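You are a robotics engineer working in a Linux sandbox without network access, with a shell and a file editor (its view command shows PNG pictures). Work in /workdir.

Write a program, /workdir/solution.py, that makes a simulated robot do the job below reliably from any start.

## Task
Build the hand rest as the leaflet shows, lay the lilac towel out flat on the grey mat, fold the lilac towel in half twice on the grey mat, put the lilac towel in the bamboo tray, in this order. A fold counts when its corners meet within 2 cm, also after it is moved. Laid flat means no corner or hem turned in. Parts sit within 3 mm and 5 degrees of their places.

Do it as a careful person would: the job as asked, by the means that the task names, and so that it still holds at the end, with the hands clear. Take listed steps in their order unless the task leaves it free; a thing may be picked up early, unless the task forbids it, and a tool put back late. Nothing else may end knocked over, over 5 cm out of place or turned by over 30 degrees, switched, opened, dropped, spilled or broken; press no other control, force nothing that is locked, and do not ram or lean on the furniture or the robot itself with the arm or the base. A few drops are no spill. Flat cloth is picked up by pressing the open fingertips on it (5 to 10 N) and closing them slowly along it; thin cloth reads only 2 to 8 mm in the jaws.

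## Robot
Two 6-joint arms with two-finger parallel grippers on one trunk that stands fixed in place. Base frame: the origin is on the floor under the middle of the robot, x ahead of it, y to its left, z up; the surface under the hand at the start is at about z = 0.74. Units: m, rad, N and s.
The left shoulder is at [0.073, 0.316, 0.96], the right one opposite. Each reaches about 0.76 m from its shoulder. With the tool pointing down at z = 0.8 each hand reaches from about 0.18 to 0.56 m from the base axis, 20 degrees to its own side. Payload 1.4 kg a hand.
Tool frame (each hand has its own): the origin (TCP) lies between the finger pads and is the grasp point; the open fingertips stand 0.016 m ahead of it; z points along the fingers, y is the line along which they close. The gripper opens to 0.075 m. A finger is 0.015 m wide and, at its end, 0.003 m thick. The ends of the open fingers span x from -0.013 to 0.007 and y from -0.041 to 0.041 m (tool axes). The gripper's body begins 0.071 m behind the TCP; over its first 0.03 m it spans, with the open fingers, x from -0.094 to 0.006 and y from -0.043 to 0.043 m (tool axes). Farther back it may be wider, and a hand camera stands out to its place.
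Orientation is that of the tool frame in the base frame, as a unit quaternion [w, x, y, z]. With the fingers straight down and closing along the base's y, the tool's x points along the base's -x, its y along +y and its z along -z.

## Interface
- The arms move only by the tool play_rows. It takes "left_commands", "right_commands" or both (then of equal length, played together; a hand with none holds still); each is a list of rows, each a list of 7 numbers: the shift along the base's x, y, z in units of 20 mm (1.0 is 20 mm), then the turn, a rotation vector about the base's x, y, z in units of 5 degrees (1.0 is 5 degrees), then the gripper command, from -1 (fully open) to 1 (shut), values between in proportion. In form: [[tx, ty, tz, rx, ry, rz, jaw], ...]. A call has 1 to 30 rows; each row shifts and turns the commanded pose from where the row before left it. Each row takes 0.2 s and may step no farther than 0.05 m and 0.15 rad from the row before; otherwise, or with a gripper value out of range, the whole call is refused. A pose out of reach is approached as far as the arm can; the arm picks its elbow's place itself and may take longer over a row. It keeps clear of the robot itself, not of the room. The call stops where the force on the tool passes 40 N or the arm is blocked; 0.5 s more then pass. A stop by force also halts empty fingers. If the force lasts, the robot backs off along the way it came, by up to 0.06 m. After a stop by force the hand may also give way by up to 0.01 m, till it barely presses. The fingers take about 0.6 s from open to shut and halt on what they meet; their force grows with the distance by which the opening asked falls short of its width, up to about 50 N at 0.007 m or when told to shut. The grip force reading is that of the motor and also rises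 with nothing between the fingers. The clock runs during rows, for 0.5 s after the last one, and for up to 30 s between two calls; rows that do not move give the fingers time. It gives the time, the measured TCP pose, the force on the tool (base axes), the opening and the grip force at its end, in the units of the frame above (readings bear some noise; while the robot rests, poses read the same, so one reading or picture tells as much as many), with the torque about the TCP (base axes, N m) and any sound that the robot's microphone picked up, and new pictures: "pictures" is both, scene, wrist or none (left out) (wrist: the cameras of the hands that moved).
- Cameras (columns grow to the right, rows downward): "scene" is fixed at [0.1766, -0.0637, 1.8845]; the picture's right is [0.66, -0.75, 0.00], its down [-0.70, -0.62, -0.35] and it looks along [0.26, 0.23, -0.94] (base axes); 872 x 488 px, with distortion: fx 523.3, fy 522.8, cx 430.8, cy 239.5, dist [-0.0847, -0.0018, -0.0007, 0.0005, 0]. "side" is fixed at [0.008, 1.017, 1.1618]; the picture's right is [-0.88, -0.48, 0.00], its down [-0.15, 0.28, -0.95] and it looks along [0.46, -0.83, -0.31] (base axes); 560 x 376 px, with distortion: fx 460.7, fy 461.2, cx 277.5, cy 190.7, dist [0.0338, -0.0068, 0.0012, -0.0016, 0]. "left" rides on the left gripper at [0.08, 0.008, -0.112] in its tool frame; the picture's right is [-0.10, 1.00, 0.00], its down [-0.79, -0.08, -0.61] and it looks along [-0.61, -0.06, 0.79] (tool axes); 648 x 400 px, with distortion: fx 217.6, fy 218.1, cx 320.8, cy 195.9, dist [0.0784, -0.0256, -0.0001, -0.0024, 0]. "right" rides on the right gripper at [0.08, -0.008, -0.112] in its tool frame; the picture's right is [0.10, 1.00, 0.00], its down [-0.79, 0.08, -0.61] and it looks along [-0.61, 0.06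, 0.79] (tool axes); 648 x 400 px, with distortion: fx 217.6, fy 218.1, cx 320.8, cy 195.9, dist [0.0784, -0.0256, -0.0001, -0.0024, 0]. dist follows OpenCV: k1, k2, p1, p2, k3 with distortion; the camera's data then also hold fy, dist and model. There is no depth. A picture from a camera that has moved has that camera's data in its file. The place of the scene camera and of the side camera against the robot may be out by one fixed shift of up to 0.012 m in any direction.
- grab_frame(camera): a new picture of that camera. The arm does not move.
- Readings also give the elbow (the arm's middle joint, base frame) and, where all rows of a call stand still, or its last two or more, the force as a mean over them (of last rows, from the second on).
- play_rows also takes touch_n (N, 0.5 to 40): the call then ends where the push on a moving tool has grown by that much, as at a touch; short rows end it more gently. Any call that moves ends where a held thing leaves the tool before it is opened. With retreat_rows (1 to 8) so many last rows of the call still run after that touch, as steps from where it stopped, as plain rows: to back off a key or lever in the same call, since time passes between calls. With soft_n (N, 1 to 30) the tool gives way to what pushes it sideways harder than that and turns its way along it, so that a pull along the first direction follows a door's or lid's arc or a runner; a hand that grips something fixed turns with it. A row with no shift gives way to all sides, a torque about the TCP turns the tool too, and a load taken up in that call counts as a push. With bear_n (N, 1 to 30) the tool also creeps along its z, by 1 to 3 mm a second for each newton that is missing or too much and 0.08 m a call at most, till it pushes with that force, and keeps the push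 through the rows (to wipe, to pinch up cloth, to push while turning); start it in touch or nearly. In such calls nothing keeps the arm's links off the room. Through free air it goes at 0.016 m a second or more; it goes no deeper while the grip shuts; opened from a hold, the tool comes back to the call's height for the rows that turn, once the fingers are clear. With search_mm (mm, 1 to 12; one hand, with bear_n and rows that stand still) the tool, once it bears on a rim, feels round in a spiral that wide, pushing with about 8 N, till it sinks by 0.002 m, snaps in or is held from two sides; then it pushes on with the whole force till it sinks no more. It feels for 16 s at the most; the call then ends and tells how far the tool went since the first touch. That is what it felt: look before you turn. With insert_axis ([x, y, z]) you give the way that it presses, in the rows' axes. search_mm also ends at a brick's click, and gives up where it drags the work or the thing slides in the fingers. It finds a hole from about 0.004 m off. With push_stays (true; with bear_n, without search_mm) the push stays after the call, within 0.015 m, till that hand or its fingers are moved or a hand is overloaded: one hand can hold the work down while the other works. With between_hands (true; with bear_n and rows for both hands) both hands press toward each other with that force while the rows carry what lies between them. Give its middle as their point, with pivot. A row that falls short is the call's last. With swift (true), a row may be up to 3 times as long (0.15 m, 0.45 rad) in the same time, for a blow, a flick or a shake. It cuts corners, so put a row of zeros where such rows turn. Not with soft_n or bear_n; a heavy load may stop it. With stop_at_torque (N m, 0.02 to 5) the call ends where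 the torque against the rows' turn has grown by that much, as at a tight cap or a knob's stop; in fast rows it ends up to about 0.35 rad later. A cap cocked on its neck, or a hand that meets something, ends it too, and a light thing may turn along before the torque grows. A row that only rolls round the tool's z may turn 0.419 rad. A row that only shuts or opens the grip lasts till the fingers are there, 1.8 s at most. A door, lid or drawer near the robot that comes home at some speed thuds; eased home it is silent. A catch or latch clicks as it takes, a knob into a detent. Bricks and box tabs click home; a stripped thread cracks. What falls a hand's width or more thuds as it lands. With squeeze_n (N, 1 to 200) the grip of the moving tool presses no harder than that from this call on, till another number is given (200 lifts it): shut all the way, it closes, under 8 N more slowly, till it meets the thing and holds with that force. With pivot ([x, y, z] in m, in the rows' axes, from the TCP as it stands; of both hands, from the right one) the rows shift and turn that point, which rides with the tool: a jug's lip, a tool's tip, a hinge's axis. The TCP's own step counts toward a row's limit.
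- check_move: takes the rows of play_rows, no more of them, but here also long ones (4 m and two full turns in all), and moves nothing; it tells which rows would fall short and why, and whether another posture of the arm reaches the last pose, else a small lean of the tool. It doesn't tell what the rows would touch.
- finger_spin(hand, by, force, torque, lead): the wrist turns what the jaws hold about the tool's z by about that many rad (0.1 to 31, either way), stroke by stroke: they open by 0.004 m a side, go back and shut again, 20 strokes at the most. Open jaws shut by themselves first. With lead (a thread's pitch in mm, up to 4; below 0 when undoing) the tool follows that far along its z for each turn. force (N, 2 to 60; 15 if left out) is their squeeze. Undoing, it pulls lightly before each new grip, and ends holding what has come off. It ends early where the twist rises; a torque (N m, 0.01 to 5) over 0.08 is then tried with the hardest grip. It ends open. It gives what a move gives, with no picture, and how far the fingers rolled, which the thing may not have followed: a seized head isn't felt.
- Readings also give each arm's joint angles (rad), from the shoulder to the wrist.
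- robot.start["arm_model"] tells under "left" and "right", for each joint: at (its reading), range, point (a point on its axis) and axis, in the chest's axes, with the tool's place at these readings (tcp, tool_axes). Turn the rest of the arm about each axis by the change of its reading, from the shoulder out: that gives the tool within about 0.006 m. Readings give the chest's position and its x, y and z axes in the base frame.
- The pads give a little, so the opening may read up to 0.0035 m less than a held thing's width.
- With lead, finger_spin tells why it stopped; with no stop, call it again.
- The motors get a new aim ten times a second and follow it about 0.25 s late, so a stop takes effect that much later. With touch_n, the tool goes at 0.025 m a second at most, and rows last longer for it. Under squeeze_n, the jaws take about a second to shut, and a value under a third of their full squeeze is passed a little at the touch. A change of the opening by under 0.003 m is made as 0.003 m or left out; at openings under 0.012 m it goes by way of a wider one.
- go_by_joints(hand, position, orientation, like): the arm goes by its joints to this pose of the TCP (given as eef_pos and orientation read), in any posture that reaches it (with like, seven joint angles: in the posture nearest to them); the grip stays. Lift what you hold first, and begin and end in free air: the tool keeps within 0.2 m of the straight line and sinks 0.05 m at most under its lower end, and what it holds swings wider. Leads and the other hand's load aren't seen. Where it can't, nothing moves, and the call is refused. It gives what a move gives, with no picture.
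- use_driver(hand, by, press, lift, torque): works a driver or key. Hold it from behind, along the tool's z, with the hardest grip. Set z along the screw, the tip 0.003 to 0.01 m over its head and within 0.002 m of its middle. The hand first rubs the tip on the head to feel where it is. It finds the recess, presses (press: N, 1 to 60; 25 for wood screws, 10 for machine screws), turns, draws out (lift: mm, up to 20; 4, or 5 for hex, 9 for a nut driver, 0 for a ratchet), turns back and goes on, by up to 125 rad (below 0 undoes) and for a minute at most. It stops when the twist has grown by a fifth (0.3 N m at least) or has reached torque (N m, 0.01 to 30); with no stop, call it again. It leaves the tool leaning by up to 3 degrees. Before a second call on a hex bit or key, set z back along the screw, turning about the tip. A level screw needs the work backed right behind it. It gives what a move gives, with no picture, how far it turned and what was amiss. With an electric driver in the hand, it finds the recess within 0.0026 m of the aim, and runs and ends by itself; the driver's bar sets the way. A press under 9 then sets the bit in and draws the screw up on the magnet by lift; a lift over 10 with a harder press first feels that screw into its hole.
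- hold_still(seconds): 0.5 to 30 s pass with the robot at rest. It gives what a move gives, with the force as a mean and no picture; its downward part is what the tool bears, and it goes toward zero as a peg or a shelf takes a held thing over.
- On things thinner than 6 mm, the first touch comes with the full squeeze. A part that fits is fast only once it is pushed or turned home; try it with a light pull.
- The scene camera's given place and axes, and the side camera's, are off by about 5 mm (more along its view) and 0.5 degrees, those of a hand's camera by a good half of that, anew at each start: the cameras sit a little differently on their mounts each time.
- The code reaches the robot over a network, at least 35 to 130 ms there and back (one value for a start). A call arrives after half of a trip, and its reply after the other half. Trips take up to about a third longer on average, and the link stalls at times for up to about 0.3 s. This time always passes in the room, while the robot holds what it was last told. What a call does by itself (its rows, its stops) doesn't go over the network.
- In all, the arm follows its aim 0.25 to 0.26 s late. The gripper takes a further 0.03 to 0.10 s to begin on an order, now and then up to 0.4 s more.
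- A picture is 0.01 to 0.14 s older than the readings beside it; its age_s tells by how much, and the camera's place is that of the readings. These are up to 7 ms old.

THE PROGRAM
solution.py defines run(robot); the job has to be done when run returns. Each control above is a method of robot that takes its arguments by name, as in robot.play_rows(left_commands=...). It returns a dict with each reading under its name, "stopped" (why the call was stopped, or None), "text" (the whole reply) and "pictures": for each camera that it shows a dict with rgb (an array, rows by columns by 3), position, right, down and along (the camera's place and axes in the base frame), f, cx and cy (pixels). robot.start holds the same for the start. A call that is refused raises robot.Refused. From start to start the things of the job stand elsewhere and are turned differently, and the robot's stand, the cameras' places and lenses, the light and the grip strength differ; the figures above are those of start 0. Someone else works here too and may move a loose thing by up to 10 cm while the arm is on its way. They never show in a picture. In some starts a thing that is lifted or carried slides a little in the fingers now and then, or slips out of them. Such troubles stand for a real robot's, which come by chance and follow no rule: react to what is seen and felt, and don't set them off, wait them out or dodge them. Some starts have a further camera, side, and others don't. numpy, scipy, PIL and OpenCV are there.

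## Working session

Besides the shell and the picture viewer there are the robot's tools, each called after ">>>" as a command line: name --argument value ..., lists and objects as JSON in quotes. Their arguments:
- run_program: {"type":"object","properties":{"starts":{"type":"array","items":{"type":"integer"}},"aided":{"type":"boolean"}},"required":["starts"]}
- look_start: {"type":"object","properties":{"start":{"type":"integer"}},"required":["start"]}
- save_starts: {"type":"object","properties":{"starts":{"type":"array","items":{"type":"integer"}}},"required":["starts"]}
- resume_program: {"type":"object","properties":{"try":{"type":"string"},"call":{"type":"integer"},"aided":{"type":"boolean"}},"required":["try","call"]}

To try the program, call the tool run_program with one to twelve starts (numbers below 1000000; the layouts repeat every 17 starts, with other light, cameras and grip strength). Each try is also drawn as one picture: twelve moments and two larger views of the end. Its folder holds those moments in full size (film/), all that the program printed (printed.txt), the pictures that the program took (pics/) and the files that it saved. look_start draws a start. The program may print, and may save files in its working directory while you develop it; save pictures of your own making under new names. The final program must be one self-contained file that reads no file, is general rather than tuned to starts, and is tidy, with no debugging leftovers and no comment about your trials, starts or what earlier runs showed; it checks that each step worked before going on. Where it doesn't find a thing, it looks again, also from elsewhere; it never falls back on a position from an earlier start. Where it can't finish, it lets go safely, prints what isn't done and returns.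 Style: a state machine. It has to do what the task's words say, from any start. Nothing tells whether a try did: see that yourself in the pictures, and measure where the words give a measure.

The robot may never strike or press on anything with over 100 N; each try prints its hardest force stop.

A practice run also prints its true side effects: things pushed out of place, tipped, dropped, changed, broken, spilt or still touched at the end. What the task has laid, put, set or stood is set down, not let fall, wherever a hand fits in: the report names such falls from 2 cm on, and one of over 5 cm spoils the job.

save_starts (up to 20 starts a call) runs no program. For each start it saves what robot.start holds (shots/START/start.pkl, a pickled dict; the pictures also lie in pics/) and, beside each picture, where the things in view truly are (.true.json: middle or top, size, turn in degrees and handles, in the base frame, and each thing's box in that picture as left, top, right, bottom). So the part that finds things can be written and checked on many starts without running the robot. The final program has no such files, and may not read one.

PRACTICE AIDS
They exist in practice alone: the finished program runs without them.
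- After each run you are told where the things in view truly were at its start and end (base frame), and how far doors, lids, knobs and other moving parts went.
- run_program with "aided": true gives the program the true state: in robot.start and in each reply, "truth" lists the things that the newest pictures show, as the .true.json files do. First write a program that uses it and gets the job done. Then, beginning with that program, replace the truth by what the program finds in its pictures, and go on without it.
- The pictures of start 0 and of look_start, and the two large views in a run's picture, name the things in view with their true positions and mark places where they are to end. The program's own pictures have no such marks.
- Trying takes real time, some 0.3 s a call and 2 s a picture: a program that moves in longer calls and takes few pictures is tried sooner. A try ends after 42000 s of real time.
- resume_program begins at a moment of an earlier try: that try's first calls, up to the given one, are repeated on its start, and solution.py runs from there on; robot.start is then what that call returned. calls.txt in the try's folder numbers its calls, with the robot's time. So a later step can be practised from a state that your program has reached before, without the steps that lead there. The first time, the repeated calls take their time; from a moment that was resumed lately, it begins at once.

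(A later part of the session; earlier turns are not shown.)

View /workdir/my/a.png

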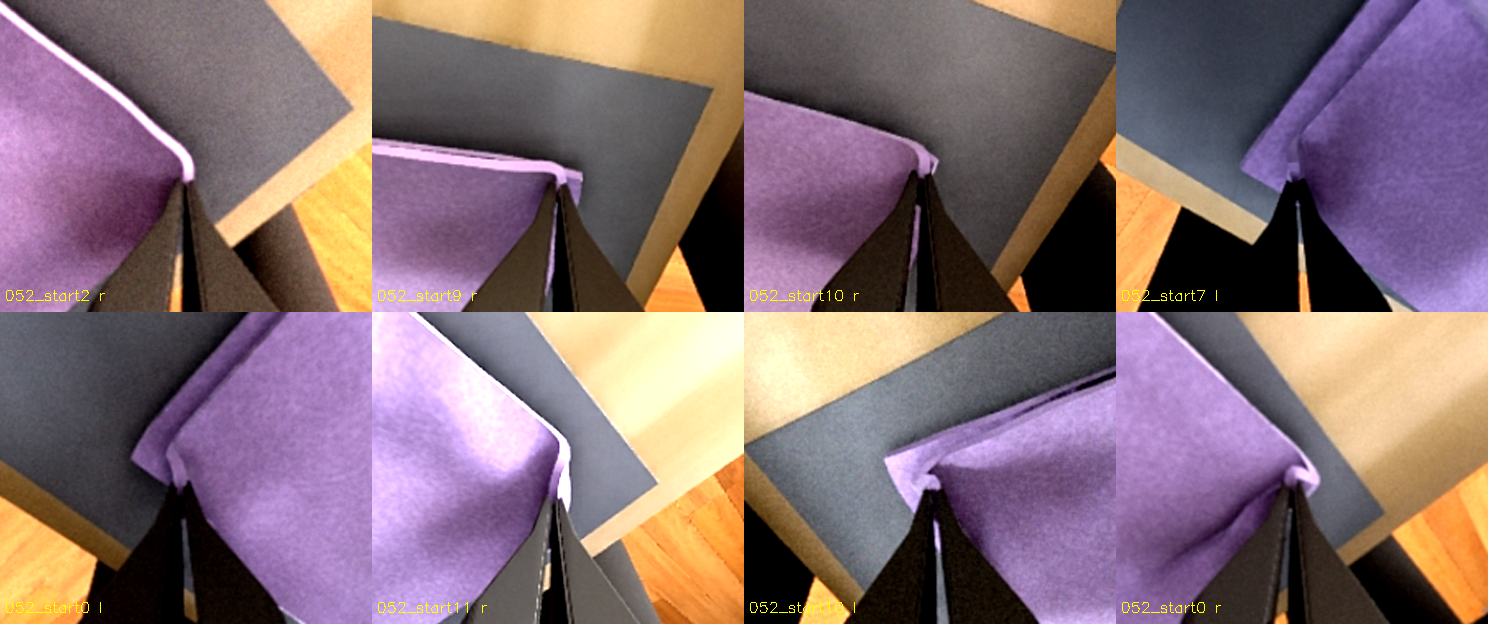

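```bash
cd /workdir && wc -l src/* && cat src/60_towel*
```

```text
    47 src/00_head.py
   157 src/10_geom.py
   137 src/20_camera.py
   262 src/30_rig.py
   174 src/40_calib.py
   266 src/45_parts_sight.py
   158 src/50_towel_sight.py
   168 src/55_transfer.py
   257 src/57_assembly.py
   203 src/60_towel.py
   223 src/65_towel_steps.py
   204 src/90_job.py
  2256 total
# ---------------------------------------------------------------------------------------------
# Pinching cloth
# ---------------------------------------------------------------------------------------------

# The inner fingertip stands on the cloth at the point; the outer one begins a width away, lower by the step.
# Where inward is zero, both close evenly on the point.
Pinch = collections.namedtuple("Pinch", "cost hand point inward width step yaw tilt")

PINCH_DEPTHS = (0.024, 0.030, 0.036)
PRESS = 7.0


def pinch_pose(pinch, opening, height=0.0):
    lean = turn(np.arcsin(min(0.74, pinch.step / (opening + 0.003))) * np.cross(pinch.inward, UP))
    return tip_pose(pinch.point + height * UP - lean @ pinch.inward * opening / 2,
                    lean @ tool_axes(pinch.yaw, pinch.tilt))


def shut_to(pinch):
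    """The opening down to which the fingers slide along the table before they grip."""
    return 0.005 + 0.6 * pinch.step


def key_poses(pinch):
    return [pinch_pose(pinch, *at) for at in ((pinch.width, 0.0), (shut_to(pinch), 0.0), (pinch.width, 0.05))]


def is_reached(pinch):
    return all(pinch.hand.reaches(*pose) for pose in key_poses(pinch))


def is_clear(pinch, boxes):
    return all(clearance(pose.points(hand_shape(pinch.width)), boxes) > 0.006 for pose in key_poses(pinch))


def plan_pinch(hand, edge, boxes, depth=PINCH_DEPTHS[0], step=0.002, askew=0.6, cost=lambda pinch: 0.0):
    """The best way to stand one finger so deep inside an edge or corner and the other just outside, or None."""
    point, width = at_height(edge.tip + depth * edge.inward, MAT_Z + step), depth + 0.008 + step / 2
    radial, pinches = azimuth(hand.side, point), []
    for half, off in itertools.product((-1, 1), np.linspace(-askew, askew, 1 + 2 * round(askew / 0.075))):
        inward = turn(off * UP) @ edge.inward
        roll = wrap(heading(inward) + half * np.pi / 2 - radial)
        for tilt in np.arange(0, 0.7, 0.05) if abs(roll) < 1.95 else []:
            pinch = Pinch(tilt + 1.5 * abs(off) + 0.05 * abs(roll), hand, point, inward, width, step, radial + roll, tilt)
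            if is_reached(pinch):
                if is_clear(pinch, boxes):
                    pinches.append(pinch._replace(cost=pinch.cost + cost(pinch)))
                break
    return min(pinches, key=lambda pinch: pinch.cost, default=None)


def stand_over(rig, places, height=0.1):
    """Takes each open hand to where its camera looks down on a point, with the given yaw."""
    routes = {}
    for hand, (point, yaw) in places.items():
        hand.opening = OPEN
        tips = at_height(point, MAT_Z + height)
        tips -= 0.1 * np.clip(hand.least_tilt(tips, tool_axes(yaw)), 0.0, 0.6) * bearing(azimuth(hand.side, tips))
        pose = hand.route([tips], [tool_axes(yaw)])[0]
        is_near = norm((hand.fingertips - point)[:2]) < 0.33 and hand.position[2] < TRAVEL_Z + 0.02
        routes[hand.side] = [pose] if is_near else hand.way_to(*pose)
    if rig.follow(routes):
        raise Trouble("a hand did not get over the towel")


def closing_rows(pinch):
    """Rows that slide the outer fingertip along the table up to the inner one, ever more slowly."""
    openings = shut_to(pinch) + (min(pinch.width, pinch.hand.width) - shut_to(pinch)) * np.linspace(1, 0, 11) ** 1.4
    poses = [pinch.hand.read_for(*pinch_pose(pinch, opening)) for opening in openings]
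    return [row_for(after[0] - before[0], turn_between(before[1], after[1]), opening)
            for before, after, opening in zip(poses, poses[1:], openings[1:])]


def pinch_up(rig, pinches, least=0.001):
    """Presses the inner fingertips on the cloth, slides the outer ones slowly up to them, grips and lifts a little.

    Jaws that read less than the least have not got enough cloth, and open again."""
    for pinch in pinches:
        pinch.hand.opening = pinch.width
    if rig.follow({p.hand.side: [pinch_pose(p, p.width, 0.045), pinch_pose(p, p.width, 0.02)] for p in pinches}):
        raise Trouble("a hand did not get down to the towel")
    for pinch in pinches:
        pinch.hand.move(*pinch_pose(pinch, pinch.width, MAT_Z + pinch.step - 0.014 - pinch.point[2]), touch_n=4)
    LOG("touch", *[p.hand.fingertips for p in pinches])
    rig.play({p.hand.side: [row_for(0 * X, 0 * X, p.width)] * 2 for p in pinches}, bear_n=PRESS, squeeze_n=200)
    LOG("bear", *[p.hand.fingertips for p in pinches])
    for _ in range(3):
        stopped = rig.play({p.hand.side: closing_rows(p) for p in pinches}, bear_n=PRESS)
        if "left the tool" not in (stopped or "") or min(p.hand.width for p in pinches) < 0.016:
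            break
    for pinch in pinches:
        pinch.hand.opening = 0.0
    rig.play({p.hand.side: [row_for(0 * X, 0 * X, 0.0)] * 2 for p in pinches})
    LOG("shut", *[p.hand.fingertips for p in pinches])
    rig.follow({p.hand.side: [p.hand.pose.raised(0.015)] for p in pinches}, speed=0.05)
    rig.note("pinched")
    for pinch in pinches:
        if pinch.hand.width < least:
            pinch.hand.move(*pinch.hand.pose.raised(-0.01))
            let_go(rig, {pinch.hand: -pinch.inward})


def carry(rig, ways, speed=0.15):
    """Moves the fingertips of each hand through its points, with its orientations there, and checks the hold.

    The last leg is a call of its own, which takes up what the soft joints have left over."""
    routes = {hand: hand.route(*way) for hand, way in ways.items()}
    for legs in (slice(0, -1), slice(-1, None)):
        stopped = rig.follow({hand.side: route[legs] for hand, route in routes.items()}, speed=speed)
        if "left the tool" in (stopped or "") or not all(hand.holds for hand in ways):
            raise Trouble("the towel slipped out of the fingers")
        if stopped and any(norm(hand.position - route[legs][-1].middle) > 0.025 for hand, route in routes.items()):
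            raise Trouble("a hand with the towel was stopped on its way")
    LOG("off", *[hand.fingertips - way[0][-1] for hand, way in ways.items()])


def let_go(rig, outward, sweep=0.0, opening=0.036):
    """Opens the outer fingers while the inner ones stay, then draws the hands outward by the sweep, and up."""
    for hand in outward:
        hand.opening = opening
    rig.play({hand.side: [row_for(0.004 * away, 0 * X, width) for width in np.linspace(0.012, opening, 4)]
              for hand, away in outward.items()})
    rig.follow({hand.side: [Solid(hand.position + sweep * away + rise * UP, hand.axes) for rise in (0.004, 0.06)]
                for hand, away in outward.items()}, speed=0.12)


def put_cloth_down(rig, middle):
    """Lays whatever cloth the hands still hold down across this place on the mat, and lets go."""
    holding = [hand for hand in rig.hands.values() if hand.holds and hand.fingertips[2] > MAT_Z + 0.05]
    if holding:
        start = np.mean([hand.fingertips for hand in holding], 0)
        shift = at_height(middle - 0.12 * X, MAT_Z + 0.02) - start
        with contextlib.suppress(Trouble):
            carry(rig, {hand: upright(hand, hand.fingertips + np.linspace(0 * X, shift, 7)[1:], tool_yaw(hand.axes))
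                        for hand in holding})
    for hand in rig.hands.values():
        if hand.opening == 0.0:
            hand.grip(0.04, rows=3)


def close_look(hand, corners):
    """The corners as the hand's own camera sees them from above."""
    view, seen = hand.look(), []
    for corner in corners:
        outline = Outline.find(view, Chart.around(corner.tip, 0.075, 0.001))
        near = [found for found in (outline.corners(0.035) if outline else [])
                if norm(found.tip - corner.tip) < 0.03 and found.inward @ corner.inward > 0.5]
        if not near:
            raise Trouble("a corner of the towel is not where it was")
        seen.append(max(near, key=lambda found: found.score * np.exp(-norm(found.tip - corner.tip) / 0.02)))
        LOG("look", hand.side, seen[-1].tip, seen[-1].tip - corner.tip, seen[-1].score)
    return seen


def plan_corners(corners, boxes, depth=PINCH_DEPTHS[0], earlier=None):
    """A pinch for each hand's corner that keeps it off the other hand and near its earlier yaw; None if none."""
    def cost(pinch):
        camera = pinch.point - 0.11 * bearing(pinch.yaw)
        crowding = sum(5 * max(0.0, 0.22 - norm((camera - corner.tip)[:2]))
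                       for hand, corner in corners.items() if hand is not pinch.hand)
        return crowding + (2.0 * (abs(wrap(pinch.yaw - earlier[pinch.hand].yaw)) > 0.9) if earlier else 0.0)

    pinches = {hand: plan_pinch(hand, corner, boxes, depth, cost=cost) for hand, corner in corners.items()}
    return None if None in pinches.values() else pinches


def take_corners(rig, corners, boxes):
    """Pinches each hand's corner by its tip, a little deeper each time that it misses; gives the pinches."""
    corners, pinches = dict(corners), plan_corners(corners, boxes)
    for depth in PINCH_DEPTHS if pinches else []:
        free = [hand for hand in corners if not hand.holds]
        stand_over(rig, {hand: (pinches[hand].point, pinches[hand].yaw) for hand in free})
        for hand in free:
            corners[hand], = close_look(hand, [corners[hand]])
        closer = plan_corners(corners, boxes, depth, pinches)
        if closer is None:
            break
        pinches.update({hand: closer[hand] for hand in free})
        pinch_up(rig, [pinches[hand] for hand in free])
        if all(hand.holds for hand in corners):
            return pinches
    raise Trouble("a corner of the towel could not be pinched")


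def upright(hand, points, yaws):
    """The points, and orientations with the fingers down at these yaws or as near as the wrist can roll."""
    radial = np.array([azimuth(hand.side, point) for point in points])
    return points, [tool_axes(yaw) for yaw in np.clip(yaws, radial - 1.8, radial + 1.8)]


def arch(start, end, rise):
    """Points from one place over to another; they come down gently, so that cloth stays taut behind the hand."""
    shares = np.array([0.05, 0.15, 0.3, 0.45, 0.6, 0.75, 0.88, 1.0])[:, None]
    heights = np.array([0.3, 0.7, 1.0, 0.95, 0.72, 0.42, 0.18, 0.0])[:, None]
    return start + shares * (end - start) + rise * heights * UP


def hem_yaw(pinch, hem, goal_hem, goal_inward):
    """The yaw that has the pinched corner lying untwisted when its hem and inside point the new ways."""
    tab = bearing(pinch.yaw) * np.sign(bearing(pinch.yaw) @ hem)
    goal_tab = np.cross(UP, goal_inward) * np.sign(np.cross(UP, goal_inward) @ goal_hem)
    return (pinch.yaw + wrap(heading(goal_hem) - heading(hem))
            + wrap(heading(goal_tab) - heading(goal_hem)) - wrap(heading(tab) - heading(hem)))
```

```bash
cd /workdir && cat src/65_towel_steps*
```

```text
# ---------------------------------------------------------------------------------------------
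# Spreading, folding and putting away
# ---------------------------------------------------------------------------------------------

# The towel's outline when flat, folded once and folded twice: depth, width, and how far it may be off.
FLAT, HALF, QUARTER = (0.296, 0.296, 0.014), (0.151, 0.302, 0.016), (0.151, 0.160, 0.020)
# The inner layer of the second fold has the shorter way round; the first fold is skewed to share that out.
SKEW = 0.009
PAR = dict(xleft=0.011, xright=0.006, left=-0.020, right=0.003, z1=0.023, h1=0.085, in2=0.013, x2=-0.007, z2=0.028, h2=0.08, d2=0.024,
           d3=0.023, s3=0.002, z3=0.025, o3=0.065)


def spread_middle(mat):
    """Where on the mat the flat towel is best reached by both hands."""
    return placed([np.clip(0.43 - mat[0], -0.035, -0.015), np.clip(-0.02 - mat[1], -0.022, 0.022), 0.0], mat)


def hem_pairs(rig, towel, boxes):
    """Pairs of corners that seem to have one hem between them, one for each hand, with a score."""
    for first, second in itertools.permutations(towel.corners(), 2):
        score = first.score * second.score * np.exp(-((towel.between(first, second) - 0.28) / 0.05) ** 2)
        score *= ramp(np.array(towel.area / TOWEL ** 2), 0.45, 0.7)
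        right, left = sorted((first, second), key=lambda corner: corner.tip[1])
        across, corners = left.tip - right.tip, {rig.left: left, rig.right: right}
        if score > 0.01 and norm(across) > 0.16 and across[1] > 0.3 * norm(across):
            pinches = plan_corners(corners, boxes)
            if pinches:
                yield score / (1 + sum(pinch.cost for pinch in pinches.values()) / 2), corners


def hang_and_lay(rig, corners, boxes, middle):
    """Lifts the towel by two corners till it hangs free, and lays it down toward the robot round the middle."""
    pinches = take_corners(rig, corners, boxes)
    left, right = rig.left.fingertips, rig.right.fingertips
    start = np.r_[(left + right) / 2 + 0.04 * UP, heading(left - right), norm(left - right)]
    span, near = TOWEL - 0.028, middle[0] - TOWEL / 2 + 0.014
    top = np.array([near + TOWEL + 0.05, middle[1], MAT_Z + TOWEL + 0.025, np.pi / 2, span])
    low = np.array([near + 0.03, middle[1], MAT_Z + 0.03, np.pi / 2, span])
    rise = np.linspace(start, top, 8)
    rise[:, 2] = start[2] + (top[2] - start[2]) * np.sin(np.linspace(0, np.pi / 2, 8))
    way = np.vstack([rise, np.linspace(top, low, 9)[1:], low - [0.03, 0, 0.025, 0, 0]])
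    up, down, outward = {}, {}, {}
    for hand, pinch in pinches.items():
        sign = SIGN[hand.side]
        points = np.array([step[:3] + sign * step[4] / 2 * bearing(step[3]) for step in way])
        outward[hand] = unit(sign * Y - X)
        last = hem_yaw(pinch, sign * unit(right - left), -sign * Y, -outward[hand])
        hanging = last + sign * np.pi / 4
        yaws = np.r_[np.linspace(pinch.yaw, hanging, 8), np.linspace(hanging, last, 9)]
        yaws = sign * np.minimum(sign * yaws, max(0.7, sign * pinch.yaw))
        up[hand], down[hand] = upright(hand, points[:8], yaws[:8]), upright(hand, points[8:], yaws[8:])
    carry(rig, up, speed=0.18)
    rig.note("hang")
    carry(rig, down)
    rig.note("laid")
    let_go(rig, outward, 0.014)


def drag_goal(hand, towel, edge, middle, boxes):
    """Where to pull a place on the towel's edge so that the rest comes to lie round the middle."""
    direction = unit(at_height(middle - towel.middle - 0.08 * edge.inward, 0.0))
    for distance in np.arange(0.19, -0.2, -0.015):
        goal = at_height(middle + distance * direction, MAT_Z)
        axes = tool_axes(azimuth(hand.side, goal))
        if hand.least_tilt(goal, axes) < 0.75 and clearance(goal[None] + 0.02 * UP, boxes) > 0.07:
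            return goal
    return middle


def drags(rig, towel, middle, boxes):
    """Corners that a hand can pull across the table, with a score and the goal; the leading ones score most."""
    for corner, hand in itertools.product(towel.corners(), rig.hands.values()):
        pinch = plan_pinch(hand, corner, boxes)
        if pinch:
            goal = drag_goal(hand, towel, corner, middle, boxes)
            leading = 0.6 + 0.4 * unit(corner.tip - towel.middle) @ unit(goal - towel.middle)
            yield corner.score * leading * min(1.0, norm(goal - corner.tip) / 0.3 + 0.3) / (1 + pinch.cost), hand, corner, goal


def drag(rig, pinch, goal, middle):
    """Pulls the pinched cloth across the table to the goal, so that the rest trails behind it and opens.

    Where the goal is too near for that, the towel is first lifted high and taken back."""
    hand = pinch.hand
    start, steps = hand.fingertips, np.linspace(0, 1, 9)[:, None]
    back = at_height(middle - 0.08 * unit(goal - middle), MAT_Z + 0.34)
    if norm(goal - start) < 0.2:
        points = np.vstack([np.linspace(start, back, 5)[1:], np.linspace(back, goal + 0.03 * UP, 6)[1:]])
    else:
        points = start + steps * (goal - start) + (0.03 + 0.04 * np.sin(np.pi * steps)) * UP
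    points = np.vstack([points, goal + 0.006 * UP])
    swing = wrap(heading(points[-4] - goal) - heading(pinch.inward))
    way = upright(hand, points, pinch.yaw + swing * np.minimum(1, np.linspace(0, 2, len(points))))
    carry(rig, {hand: way})
    rig.note("dragged")
    let_go(rig, {hand: turn((tool_yaw(way[1][-1]) - pinch.yaw) * UP) @ -pinch.inward}, 0.014)


def plan_ridge(rig, towel, middle, boxes, avoid):
    """A pinch with both fingers on the cloth, for when no corner can be had; None if there is none."""
    pinches = []
    for point, hand in itertools.product(towel.points[::25], rig.hands.values()):
        spot = point + 0.045 * unit(towel.middle - point)
        across = bearing(azimuth(hand.side, spot) + np.pi / 2)
        pinch = plan_pinch(hand, Corner(spot, across, 0.0, 0.0, 0), boxes, 0.02, 0.0, 0.0)
        if pinch:
            cost = pinch.cost + 2 * norm(spot - middle) + sum(norm(spot - other) < 0.07 for other in avoid)
            pinches.append(pinch._replace(cost=cost, point=pinch.point + 0.025 * UP, width=0.04))
    return min(pinches, key=lambda pinch: pinch.cost, default=None)


def fold_once(rig, towel, boxes):
    """Folds the far hem onto the near one, with a hand at each corner."""
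    near_right, far_right, far_left, near_left = towel.frame_corners()
    targets = {rig.left: near_left, rig.right: near_right}
    stand_over(rig, {hand: (corner.tip + 0.03 * X, SIGN[hand.side] * 0.6) for hand, corner in targets.items()})
    targets = {hand: close_look(hand, [corner])[0] for hand, corner in targets.items()}
    across = unit(targets[rig.left].tip - targets[rig.right].tip)
    ways, outward = {}, {}
    for hand, pinch in take_corners(rig, {rig.left: far_left, rig.right: far_right}, boxes).items():
        hem = -SIGN[hand.side] * across
        inward = unit(hem + np.cross(across, UP))
        end = at_height(targets[hand].tip + PAR["x"+hand.side] * np.cross(across, UP) + PAR[hand.side] * across, MAT_Z + PAR["z1"])
        yaw = next((yaw for yaw in np.linspace(hem_yaw(pinch, hem, hem, inward), pinch.yaw, 12)
                    if abs(hand.least_tilt(end, tool_axes(yaw))) < 0.35), pinch.yaw)
        points = arch(hand.fingertips - 0.01 * UP, end, PAR["h1"])
        ways[hand] = upright(hand, points, np.linspace(pinch.yaw, yaw, len(points)))
        outward[hand] = -inward
    carry(rig, ways, speed=0.12)
    rig.note("folded")
    let_go(rig, outward)


def edge_between(first, second):
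    """The middle of the edge from one corner anticlockwise to the next."""
    return Corner((first.tip + second.tip) / 2, np.cross(UP, unit(second.tip - first.tip)), np.pi, 1.0, 0)


def look_at_edge(hand, edge, z):
    """The middle of the folded towel's short edge as the hand's own camera sees it."""
    stand_over(hand.rig, {hand: (edge.tip, 0.0)}, 0.14)
    outline = Outline.find(hand.look(), Chart.around(edge.tip, 0.13, 0.001), z)
    seen = outline and outline.edge_near(edge, TOWEL / 2)
    if not seen:
        raise Trouble("an edge of the towel is not where it was")
    LOG("edge", hand.side, seen.tip, seen.tip - edge.tip, seen.inward)
    return seen


def fold_again(rig, towel, boxes):
    """Folds the left edge of the doubled towel onto its right edge, with one hand at the middle of that edge."""
    near_right, far_right, far_left, near_left = towel.frame_corners()
    edge, target = edge_between(far_left, near_left), edge_between(near_right, far_right)
    LOG("scene edges", *[(towel.edge_near(e, TOWEL / 2) or e).tip for e in (target, edge)])

    def plan(hand, edge):
        return plan_pinch(hand, edge, boxes, PAR["d2"], 0.005, 0.0, lambda pinch: 2 * abs(wrap(pinch.yaw)))

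    def cost(hand):
        pinch = plan(hand, edge)
        return pinch.cost + 1.5 * abs(hand.least_tilt(target.tip + 0.03 * (target.inward + UP), tool_axes(0.0))) if pinch else np.inf

    hand = min(rig.hands.values(), key=cost)
    target = look_at_edge(hand, target, 0.749)
    pinch = plan(hand, look_at_edge(hand, edge, 0.749))
    if pinch is None:
        raise Trouble("the doubled towel's edge is out of reach")
    pinch_up(rig, [pinch], 0.0032)
    if not hand.holds:
        raise Trouble("both layers of the doubled towel could not be pinched")
    points = arch(hand.fingertips - 0.01 * UP, at_height(target.tip + PAR["in2"] * target.inward + PAR["x2"] * np.cross(target.inward, UP), MAT_Z + PAR["z2"]), PAR["h2"])
    spin = wrap(heading(-target.inward) - heading(pinch.inward))
    carry(rig, {hand: (points, [tool_axes(pinch.yaw + spin * share, pinch.tilt * (1 - share))
                                for share in np.linspace(0, 1, len(points))])}, speed=0.12)
    rig.note("folded")
    let_go(rig, {hand: -target.inward})


def squeeze_corners(hand, corner, boxes):
    """Stands a finger on each side of the folded towel's four corners and closes them, which holds every layer."""
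    yaw = heading(corner.inward)
    stand_over(hand.rig, {hand: (corner.tip + 0.02 * corner.inward, yaw)})
    outline = Outline.find(hand.look(), Chart.around(corner.tip, 0.09, 0.001), 0.748)
    seen = outline and outline.corner_near(corner)
    if not seen:
        raise Trouble("the folded towel's corners are not where they were")
    LOG("stack", seen.tip, seen.tip - corner.tip)
    point = at_height(seen.tip + turn(yaw * UP) @ [PAR["d3"], PAR["s3"], 0.0], MAT_Z)
    for tilt in np.arange(0.15, 0.7, 0.05):
        pinch = Pinch(tilt, hand, point, 0 * X, OPEN, 0.0, yaw, tilt)
        if is_reached(pinch) and is_clear(pinch, boxes):
            pinch_up(hand.rig, [pinch], 0.005)
            break
    if not hand.holds:
        raise Trouble("the fingers did not get all layers of the folded towel")


def way_into(hand, tray):
    """The way from high over the tray's far left corner down to its near right one, with its orientations."""
    inward = bearing(tray.yaw + np.pi / 4)
    axes, end = tool_axes(heading(inward), 0.15), at_height(tray.middle - 0.1 * inward, TRAY_Z)
    length = next((length for length in np.arange(0.22, 0.12, -0.01)
                   if hand.least_tilt(end + length * inward + 0.25 * UP, axes) < 0.9), 0.12)
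    steps = ((1.0, 0.25), (1.0, 0.21), (0.8, 0.165), (0.6, 0.12), (0.4, 0.075), (0.2, 0.04), (0.0, PAR["z3"]))
    return [end + share * length * inward + height * UP for share, height in steps], [axes] * len(steps)


def put_in_tray(rig, towel, tray, mat, boxes):
    """Lifts the folded towel by its four corners till it hangs, and draws it down into the tray along the diagonal."""
    hand, corner = rig.right, towel.frame_corners()[0]
    squeeze_corners(hand, corner, boxes)
    top = at_height(corner.tip + 0.14 * corner.inward, MAT_Z + 0.25)
    carry(rig, {hand: (np.linspace(hand.fingertips, top, 6)[1:], [hand.axes] * 5)}, speed=0.12)
    for _ in range(4):
        points, orientations = way_into(hand, tray)
        carry(rig, {hand: (np.linspace(hand.fingertips, points[0], 4)[1:], orientations[:3])})
        aimed, tray = tray, find_tray(rig.scene(), mat) or tray
        if norm(tray.middle - aimed.middle) < 0.015:
            break
    rig.note("over")
    carry(rig, {hand: (points[1:], orientations[1:])}, speed=0.1)
    rig.note("down")
    let_go(rig, {hand: 0 * X}, opening=PAR["o3"])
```

```bash
cd /workdir && cat src/90_job* && cat dev/j.py dev/x.py
```

```text
# ---------------------------------------------------------------------------------------------
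# The job
# ---------------------------------------------------------------------------------------------

class Job:
    """The state machine: each state is a method that does one step and gives the next state.

    After every step, and after every trouble, a survey finds out from a new picture how things stand."""

    MOST_TRIES = {"find_the_mat": 4, "calibrate_arms": 3, "survey_parts": 32, "survey_towel": 40, "spread_towel": 10, "put_away": 4}
    GOALS = ("build the hand rest", "lay the towel out flat", "fold the towel once", "fold the towel again",
             "put the towel in the tray")

    def __init__(self, robot):
        self.robot, self.rig = robot, Rig(robot)
        self.tries, self.done = collections.Counter(), 0
        self.mat = self.bench = self.plan = self.towel = self.tray = None
        self.uncalibrated, self.cushion_pressed = list(self.rig.hands.values()), False
        self.folds, self.tried_places = 0, []

    def run(self):
        state = self.find_the_mat
        while state:
            name = state.__name__
            self.tries[name] += 1
            if self.tries[name] > self.MOST_TRIES.get(name, 12):
                break
            try:
                state = self.step(state)
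            except (Trouble, self.robot.Refused) as trouble:
                print("%s: %s" % (name.replace("_", " "), trouble))
                state = self.recover
        if state:
            self.let_go_safely()
            print("Not done: " + ", ".join(self.GOALS[self.done:]))

    def step(self, state):
        return state()

    def let_go_safely(self):
        with contextlib.suppress(Trouble, self.robot.Refused):
            if self.done:
                put_cloth_down(self.rig, spread_middle(self.mat))
            self.rig.park()

    def recover(self):
        self.tries["recover"] = 0
        self.let_go_safely()
        if self.uncalibrated:
            return self.calibrate_arms if self.mat is not None else self.find_the_mat
        return self.survey_towel if self.done else self.survey_parts

    # Getting ready

    def find_the_mat(self):
        self.rig.park()
        view = self.rig.grab("scene")
        found = find_mat(view)
        if found is None:
            raise Trouble("the mat does not show")
        self.mat, self.rig.scene_change = found
        self.rig.greys["scene"] = mat_colour([view.nudged(self.rig.scene_change)], self.mat)
        return self.calibrate_arms

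    def calibrate_arms(self):
        self.uncalibrated = [hand for hand in self.uncalibrated if not calibrate(hand, self.mat)]
        if self.uncalibrated and self.tries["calibrate_arms"] < self.MOST_TRIES["calibrate_arms"]:
            return self.calibrate_arms
        self.uncalibrated = []
        return self.survey_parts

    # The hand rest

    def survey_parts(self):
        hand = self.rig.left
        self.rig.park()
        self.bench = bench = Bench(self.rig.scene(), self.mat, self.bench)
        if bench.topped and self.cushion_pressed:
            self.done = 1
            return self.survey_towel
        self.cushion_pressed = False
        if bench.foot is None or bench.cushion is None or not (bench.posts or all(bench.filled)):
            raise Trouble("not all parts of the hand rest show")
        if bench.topped:
            return self.move_cushion_aside
        if not any(bench.filled) and self.tries["move_cushion_aside"] + self.tries["place_foot"] < 5:
            if cushion_is_in_the_way(hand, bench):
                return self.move_cushion_aside
            self.plan = plan_foot(hand, bench)
            if self.plan:
                return self.place_foot
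        if all(bench.filled):
            return self.fit_cushion
        return self.fit_post if stands(self.next_post) else self.stand_post

    @property
    def next_post(self):
        """The loose post nearest to the foot, but rather one that has not been tried where it is."""
        return min(self.bench.posts, key=lambda post: norm(post.middle - self.bench.foot.middle)
                   + sum(norm(post.middle - place) < 0.015 for place in self.tried_places) // 2)

    def move_cushion_aside(self):
        shelve_cushion(self.rig.left, self.bench)
        return self.survey_parts

    def place_foot(self):
        move_foot(self.rig.left, self.plan)
        return self.survey_parts

    def stand_post(self):
        post = self.next_post
        self.tried_places.append(post.middle)
        stand_post_up(self.rig.left, self.bench, post)
        return self.survey_parts

    def fit_post(self):
        post = self.next_post
        self.tried_places.append(post.middle)
        fit_one_post(self.rig.left, self.bench, post)
        return self.survey_parts

    def fit_cushion(self):
        fit_the_cushion(self.rig.left, self.bench)
        self.cushion_pressed, self.tried_places = True, []
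        return self.survey_parts

    # The towel

    @property
    def boxes(self):
        return self.bench.obstacles() + rim_of(self.tray) + [drop_before(self.mat)]

    def survey_towel(self):
        self.rig.park()
        view = self.rig.scene()
        self.tray = find_tray(view, self.mat) or self.tray
        self.towel = towel = Outline.find(view, Chart(self.mat[:2] + [-0.32, -0.65], self.mat[:2] + [0.42, 0.35], 0.002))
        if towel is None or self.tray is None:
            raise Trouble("the towel or the tray does not show")
        if self.folds == 2 and norm((towel.middle - self.tray.middle)[:2]) < 0.05:
            return self.check_tray
        on_mat = towel.beyond(Solid.level(self.mat[:3], self.mat[3]), MAT_SIZE) < 0.004
        for folds, shape, state in ((2, QUARTER, self.put_away), (1, HALF, self.second_fold), (0, FLAT, self.first_fold)):
            if folds <= self.folds and on_mat and towel.is_rectangle(*shape):
                self.folds, self.done = folds, 2 + folds
                return state
        self.folds, self.done = 0, 1
        return self.spread_towel

    def freshness(self, *corners):
        """Less for corners at places where the towel was tried before and has stayed."""
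        return 0.3 ** sum(norm(corner.tip - place) < 0.012 for corner in corners for place in self.tried_places)

    def spread_towel(self):
        rig, towel, boxes, middle = self.rig, self.towel, self.boxes, spread_middle(self.mat)
        score, corners = max(((score * self.freshness(*corners.values()), corners)
                              for score, corners in hem_pairs(rig, towel, boxes)), key=lambda pair: pair[0],
                             default=(0.0, None))
        LOG("pair", score, *[c.tip for c in (corners or {}).values()])
        if score > 0.04:
            self.tried_places += [corner.tip for corner in corners.values()]
            hang_and_lay(rig, corners, boxes, middle)
            return self.survey_towel
        score, hand, corner, goal = max(((score * self.freshness(corner), hand, corner, goal)
                                         for score, hand, corner, goal in drags(rig, towel, middle, boxes)),
                                        key=lambda choice: choice[0], default=(0.0, None, None, None))
        if score > 0.01:
            LOG("drag", score, hand.side, corner.tip, goal)
            self.tried_places.append(corner.tip)
            drag(rig, take_corners(rig, {hand: corner}, boxes)[hand], goal, middle)
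            return self.survey_towel
        pinch = plan_ridge(rig, towel, middle, boxes, self.tried_places)
        if pinch is None:
            raise Trouble("the towel is out of reach")
        LOG("ridge", pinch.hand.side, pinch.point)
        self.tried_places.append(pinch.point)
        stand_over(rig, {pinch.hand: (pinch.point, pinch.yaw)})
        pinch_up(rig, [pinch])
        edge = Corner(pinch.point, unit(towel.middle - pinch.point), 0.0, 0.0, 0)
        drag(rig, pinch, drag_goal(pinch.hand, towel, edge, middle, boxes), middle)
        return self.survey_towel

    def first_fold(self):
        self.folds = 1
        fold_once(self.rig, self.towel, self.boxes)
        return self.survey_towel

    def second_fold(self):
        self.folds = 2
        fold_again(self.rig, self.towel, self.boxes)
        return self.survey_towel

    def put_away(self):
        put_in_tray(self.rig, self.towel, self.tray, self.mat, self.boxes)
        return self.survey_towel

    def check_tray(self):
        self.towel.is_rectangle(*QUARTER)
        LOG("beyond", self.towel.beyond(self.tray, TRAY))
        return None


def run(robot):
    Job(robot).run()
import os, pickle, time, glob, copy, traceback, builtins
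np.set_printoptions(precision=3, suppress=True, linewidth=200)
def print(*a,**k):
    with open('log.txt','a') as f: builtins.print(*a,file=f,**k)
START=int(os.getcwd().split('start')[-1].split('_')[0]) if 'start' in os.getcwd() else -1
class Spy:
    def __init__(s,robot): s.r=robot; s.start=robot.start; s.Refused=robot.Refused; s.n=0; s.truth={}; s.t=0; s.note(robot.start); s.last=None
    def note(s,rep):
        tr=rep.get('truth') or []
        for t in tr:
            if t['name']!='gold post': s.truth[t['name']]=t
        s.truth['posts']=[t for t in tr if t['name']=='gold post']
        s.t=rep.get('time',s.t)
    def __getattr__(s,k):
        def f(**kw):
            rep=getattr(s.r,k)(**kw); s.n+=1; s.note(rep)
            open('texts.txt','a').write(f"--- {s.n} {k} { {a:(len(b) if a.endswith('commands') else b) for a,b in kw.items()} }\n{rep.get('text','')[:1500]}\n")
            if 'out of reach' in rep.get('text',''): print('   !!',s.n,[l[:170] for l in rep['text'].split('\n') if 'out of reach' in l])
            if rep.get('stopped') and 'touch_n' not in kw: print('   !stop',s.n,rep['stopped'][:150])
            return rep
        return f
def fmt(x):
    if isinstance(x,Plan): return f'plan(from {fmt(x.thing)} to {fmt(x.goal)} lift {x.lift} cost {x.grip.cost:.2f} w {x.grip.width})'
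    if isinstance(x,Solid): return f"<{' '.join('%.1f'%v for v in x.middle*1000)} | {' '.join('%.1f'%v for v in np.degrees(turn_between(np.eye(3),x.axes)))}>"
    if isinstance(x,np.ndarray): return '('+' '.join('%.0f'%v for v in x.ravel()*1000)+')'
    return f'{x:.3g}' if isinstance(x,float) else str(x)
class DevJob(Job):
    STOP=None
    def __init__(s,robot):
        s.spy=Spy(robot); Job.__init__(s,s.spy); rig=s.rig; s.k=0; s.t0=time.time(); s.tmat=None
        rig.note=s.note; rig.log=s.log; globals()['LOG']=s.log; s.first=None; s.tag='x'
        scene=rig.scene
        def sc():
            v=scene(); s.keep(s.tag,'scene',v); return v
        rig.scene=sc
        if 'grey mat' in s.spy.truth: s.tmat=np.r_[s.spy.truth['grey mat']['top'],0]
        t=robot.start['time']
        if t>1:
            fs=glob.glob(f'/workdir/my/state/{START}_*.pkl'); q=np.r_[robot.start['left_joint angles'],robot.start['right_joint angles']]
            f=min(fs,key=lambda f:abs(float(f.split('_')[-1][:-4])-t)); S=pickle.load(open(f,'rb')); print('resumed',f,t)
            s.first=S.pop('state'); s.spy.n=S.pop('n'); rig.scene_change,rig.greys,c=S.pop('rig'); s.__dict__.update(S); s.uncalibrated=[]
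            s.tray=s.tray and Solid(*s.tray)
            if s.bench:
                b=s.bench; s.bench=B=Bench.__new__(Bench); B.foot=b['foot'] and Solid(*b['foot']); B.cushion=b['cushion'] and Solid(*b['cushion']); B.filled=b['filled']; B.posts=[]
            for a in SIDES: rig.hands[a].errors,rig.hands[a].mount,rig.hands[a].opening=c[a]
    def log(s,*a): print(f'[{s.spy.n}]',*map(fmt,a))
    def mine(s,p): return placed(np.array(p)-s.tmat[:3],s.mat)
    def keep(s,tag,c,v):
        s.k+=1; n=f's{s.k:03d}_{tag}_{c}'; cv2.imwrite(n+'.png',v.image[:,:,::-1].astype(np.uint8))
        pickle.dump((v.image.astype(np.uint8),v.position,v.axes,v.lens,np.packbits(v.hidden),s.spy.truth.get('lilac towel'),s.mat,s.tmat,v.grey,dict(s.spy.truth)),open(n+'.pkl','wb'))
    def note(s,tag,*more):
        hs=[h for h in s.rig.hands.values() if h.opening==0 or h in more]
        if s.tmat is not None:
            for h in hs: s.keep(tag,h.side,h.look())
        print(f'[{s.spy.n}]',tag,f's{s.k}',*[f"{h.side[0]} p={fmt(h.fingertips)} w={h.width*1000:.1f}" for h in hs]); s.truth(False)
    def truth(s,parts=True):
        T=s.spy.truth
        if s.tmat is None or s.mat is None: return
        if s.done and 'lilac towel' in T:
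            t=T['lilac towel']; c=s.mine(t['own_corners'])
            print('     T open',t['lies_open'],*map(fmt,c),'gaps',[int(1000*norm((a-b)[:2])) for i,a in enumerate(c[:3]) for b in c[i+1:]] if s.folds or s.tag=='first_fold' else '')
        else:
            m=lambda t:fmt(s.mine(t['centre']))
            print('     T',*[f"{n[-7:]}{m(T[n])}y{T[n]['yaw']:.0f}t{T[n]['tilt']}" for n in ('hand rest foot','wrist cushion') if n in T],*[f"{m(t)}t{t['tilt']}" for t in T['posts']])
    def step(s,state):
        if s.first: state=getattr(s,s.first); s.first=None
        s.tag=name=state.__name__
        if name.startswith('survey'):
            b=s.bench and dict(foot=s.bench.foot and tuple(s.bench.foot),cushion=s.bench.cushion and tuple(s.bench.cushion),filled=s.bench.filled)
            rig=s.rig; S=dict(state=name,n=s.spy.n,rig=(rig.scene_change,rig.greys,{a:(h.errors,h.mount,h.opening) for a,h in rig.hands.items()}),bench=b,
                   **{k:getattr(s,k) for k in 'mat tmat folds done cushion_pressed'.split()},tray=s.tray and tuple(s.tray))
            pickle.dump(S,open(f'/workdir/my/state/{START}_{s.spy.t:.1f}.pkl','wb'))
        print(f'== {name} call {s.spy.n} t={s.spy.t} real={time.time()-s.t0:.0f}')
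        try: nxt=state()
        except (Trouble,s.spy.Refused):
            s.note('trouble'); raise
        except Exception:
            print('CRASH',traceback.format_exc()); return None
        if name.startswith('survey'): print(f'   s{s.k}',f'area {s.towel.area/TOWEL**2:.2f}' if s.towel else (s.bench.filled,[int(stands(p)) for p in s.bench.posts])); s.truth()
        if nxt and s.STOP and s.STOP(nxt.__name__): return None
        return nxt
def run(robot):
    DevJob(robot).run()
def variant():
    n=0
    while True:
        try: os.mkdir(f'/workdir/my/var/{n}'); return n
        except FileExistsError: n+=1
DevJob.MOST_TRIES=dict(Job.MOST_TRIES,spread_towel=7,put_away=3,second_fold=3,first_fold=2,survey_parts=16)
```

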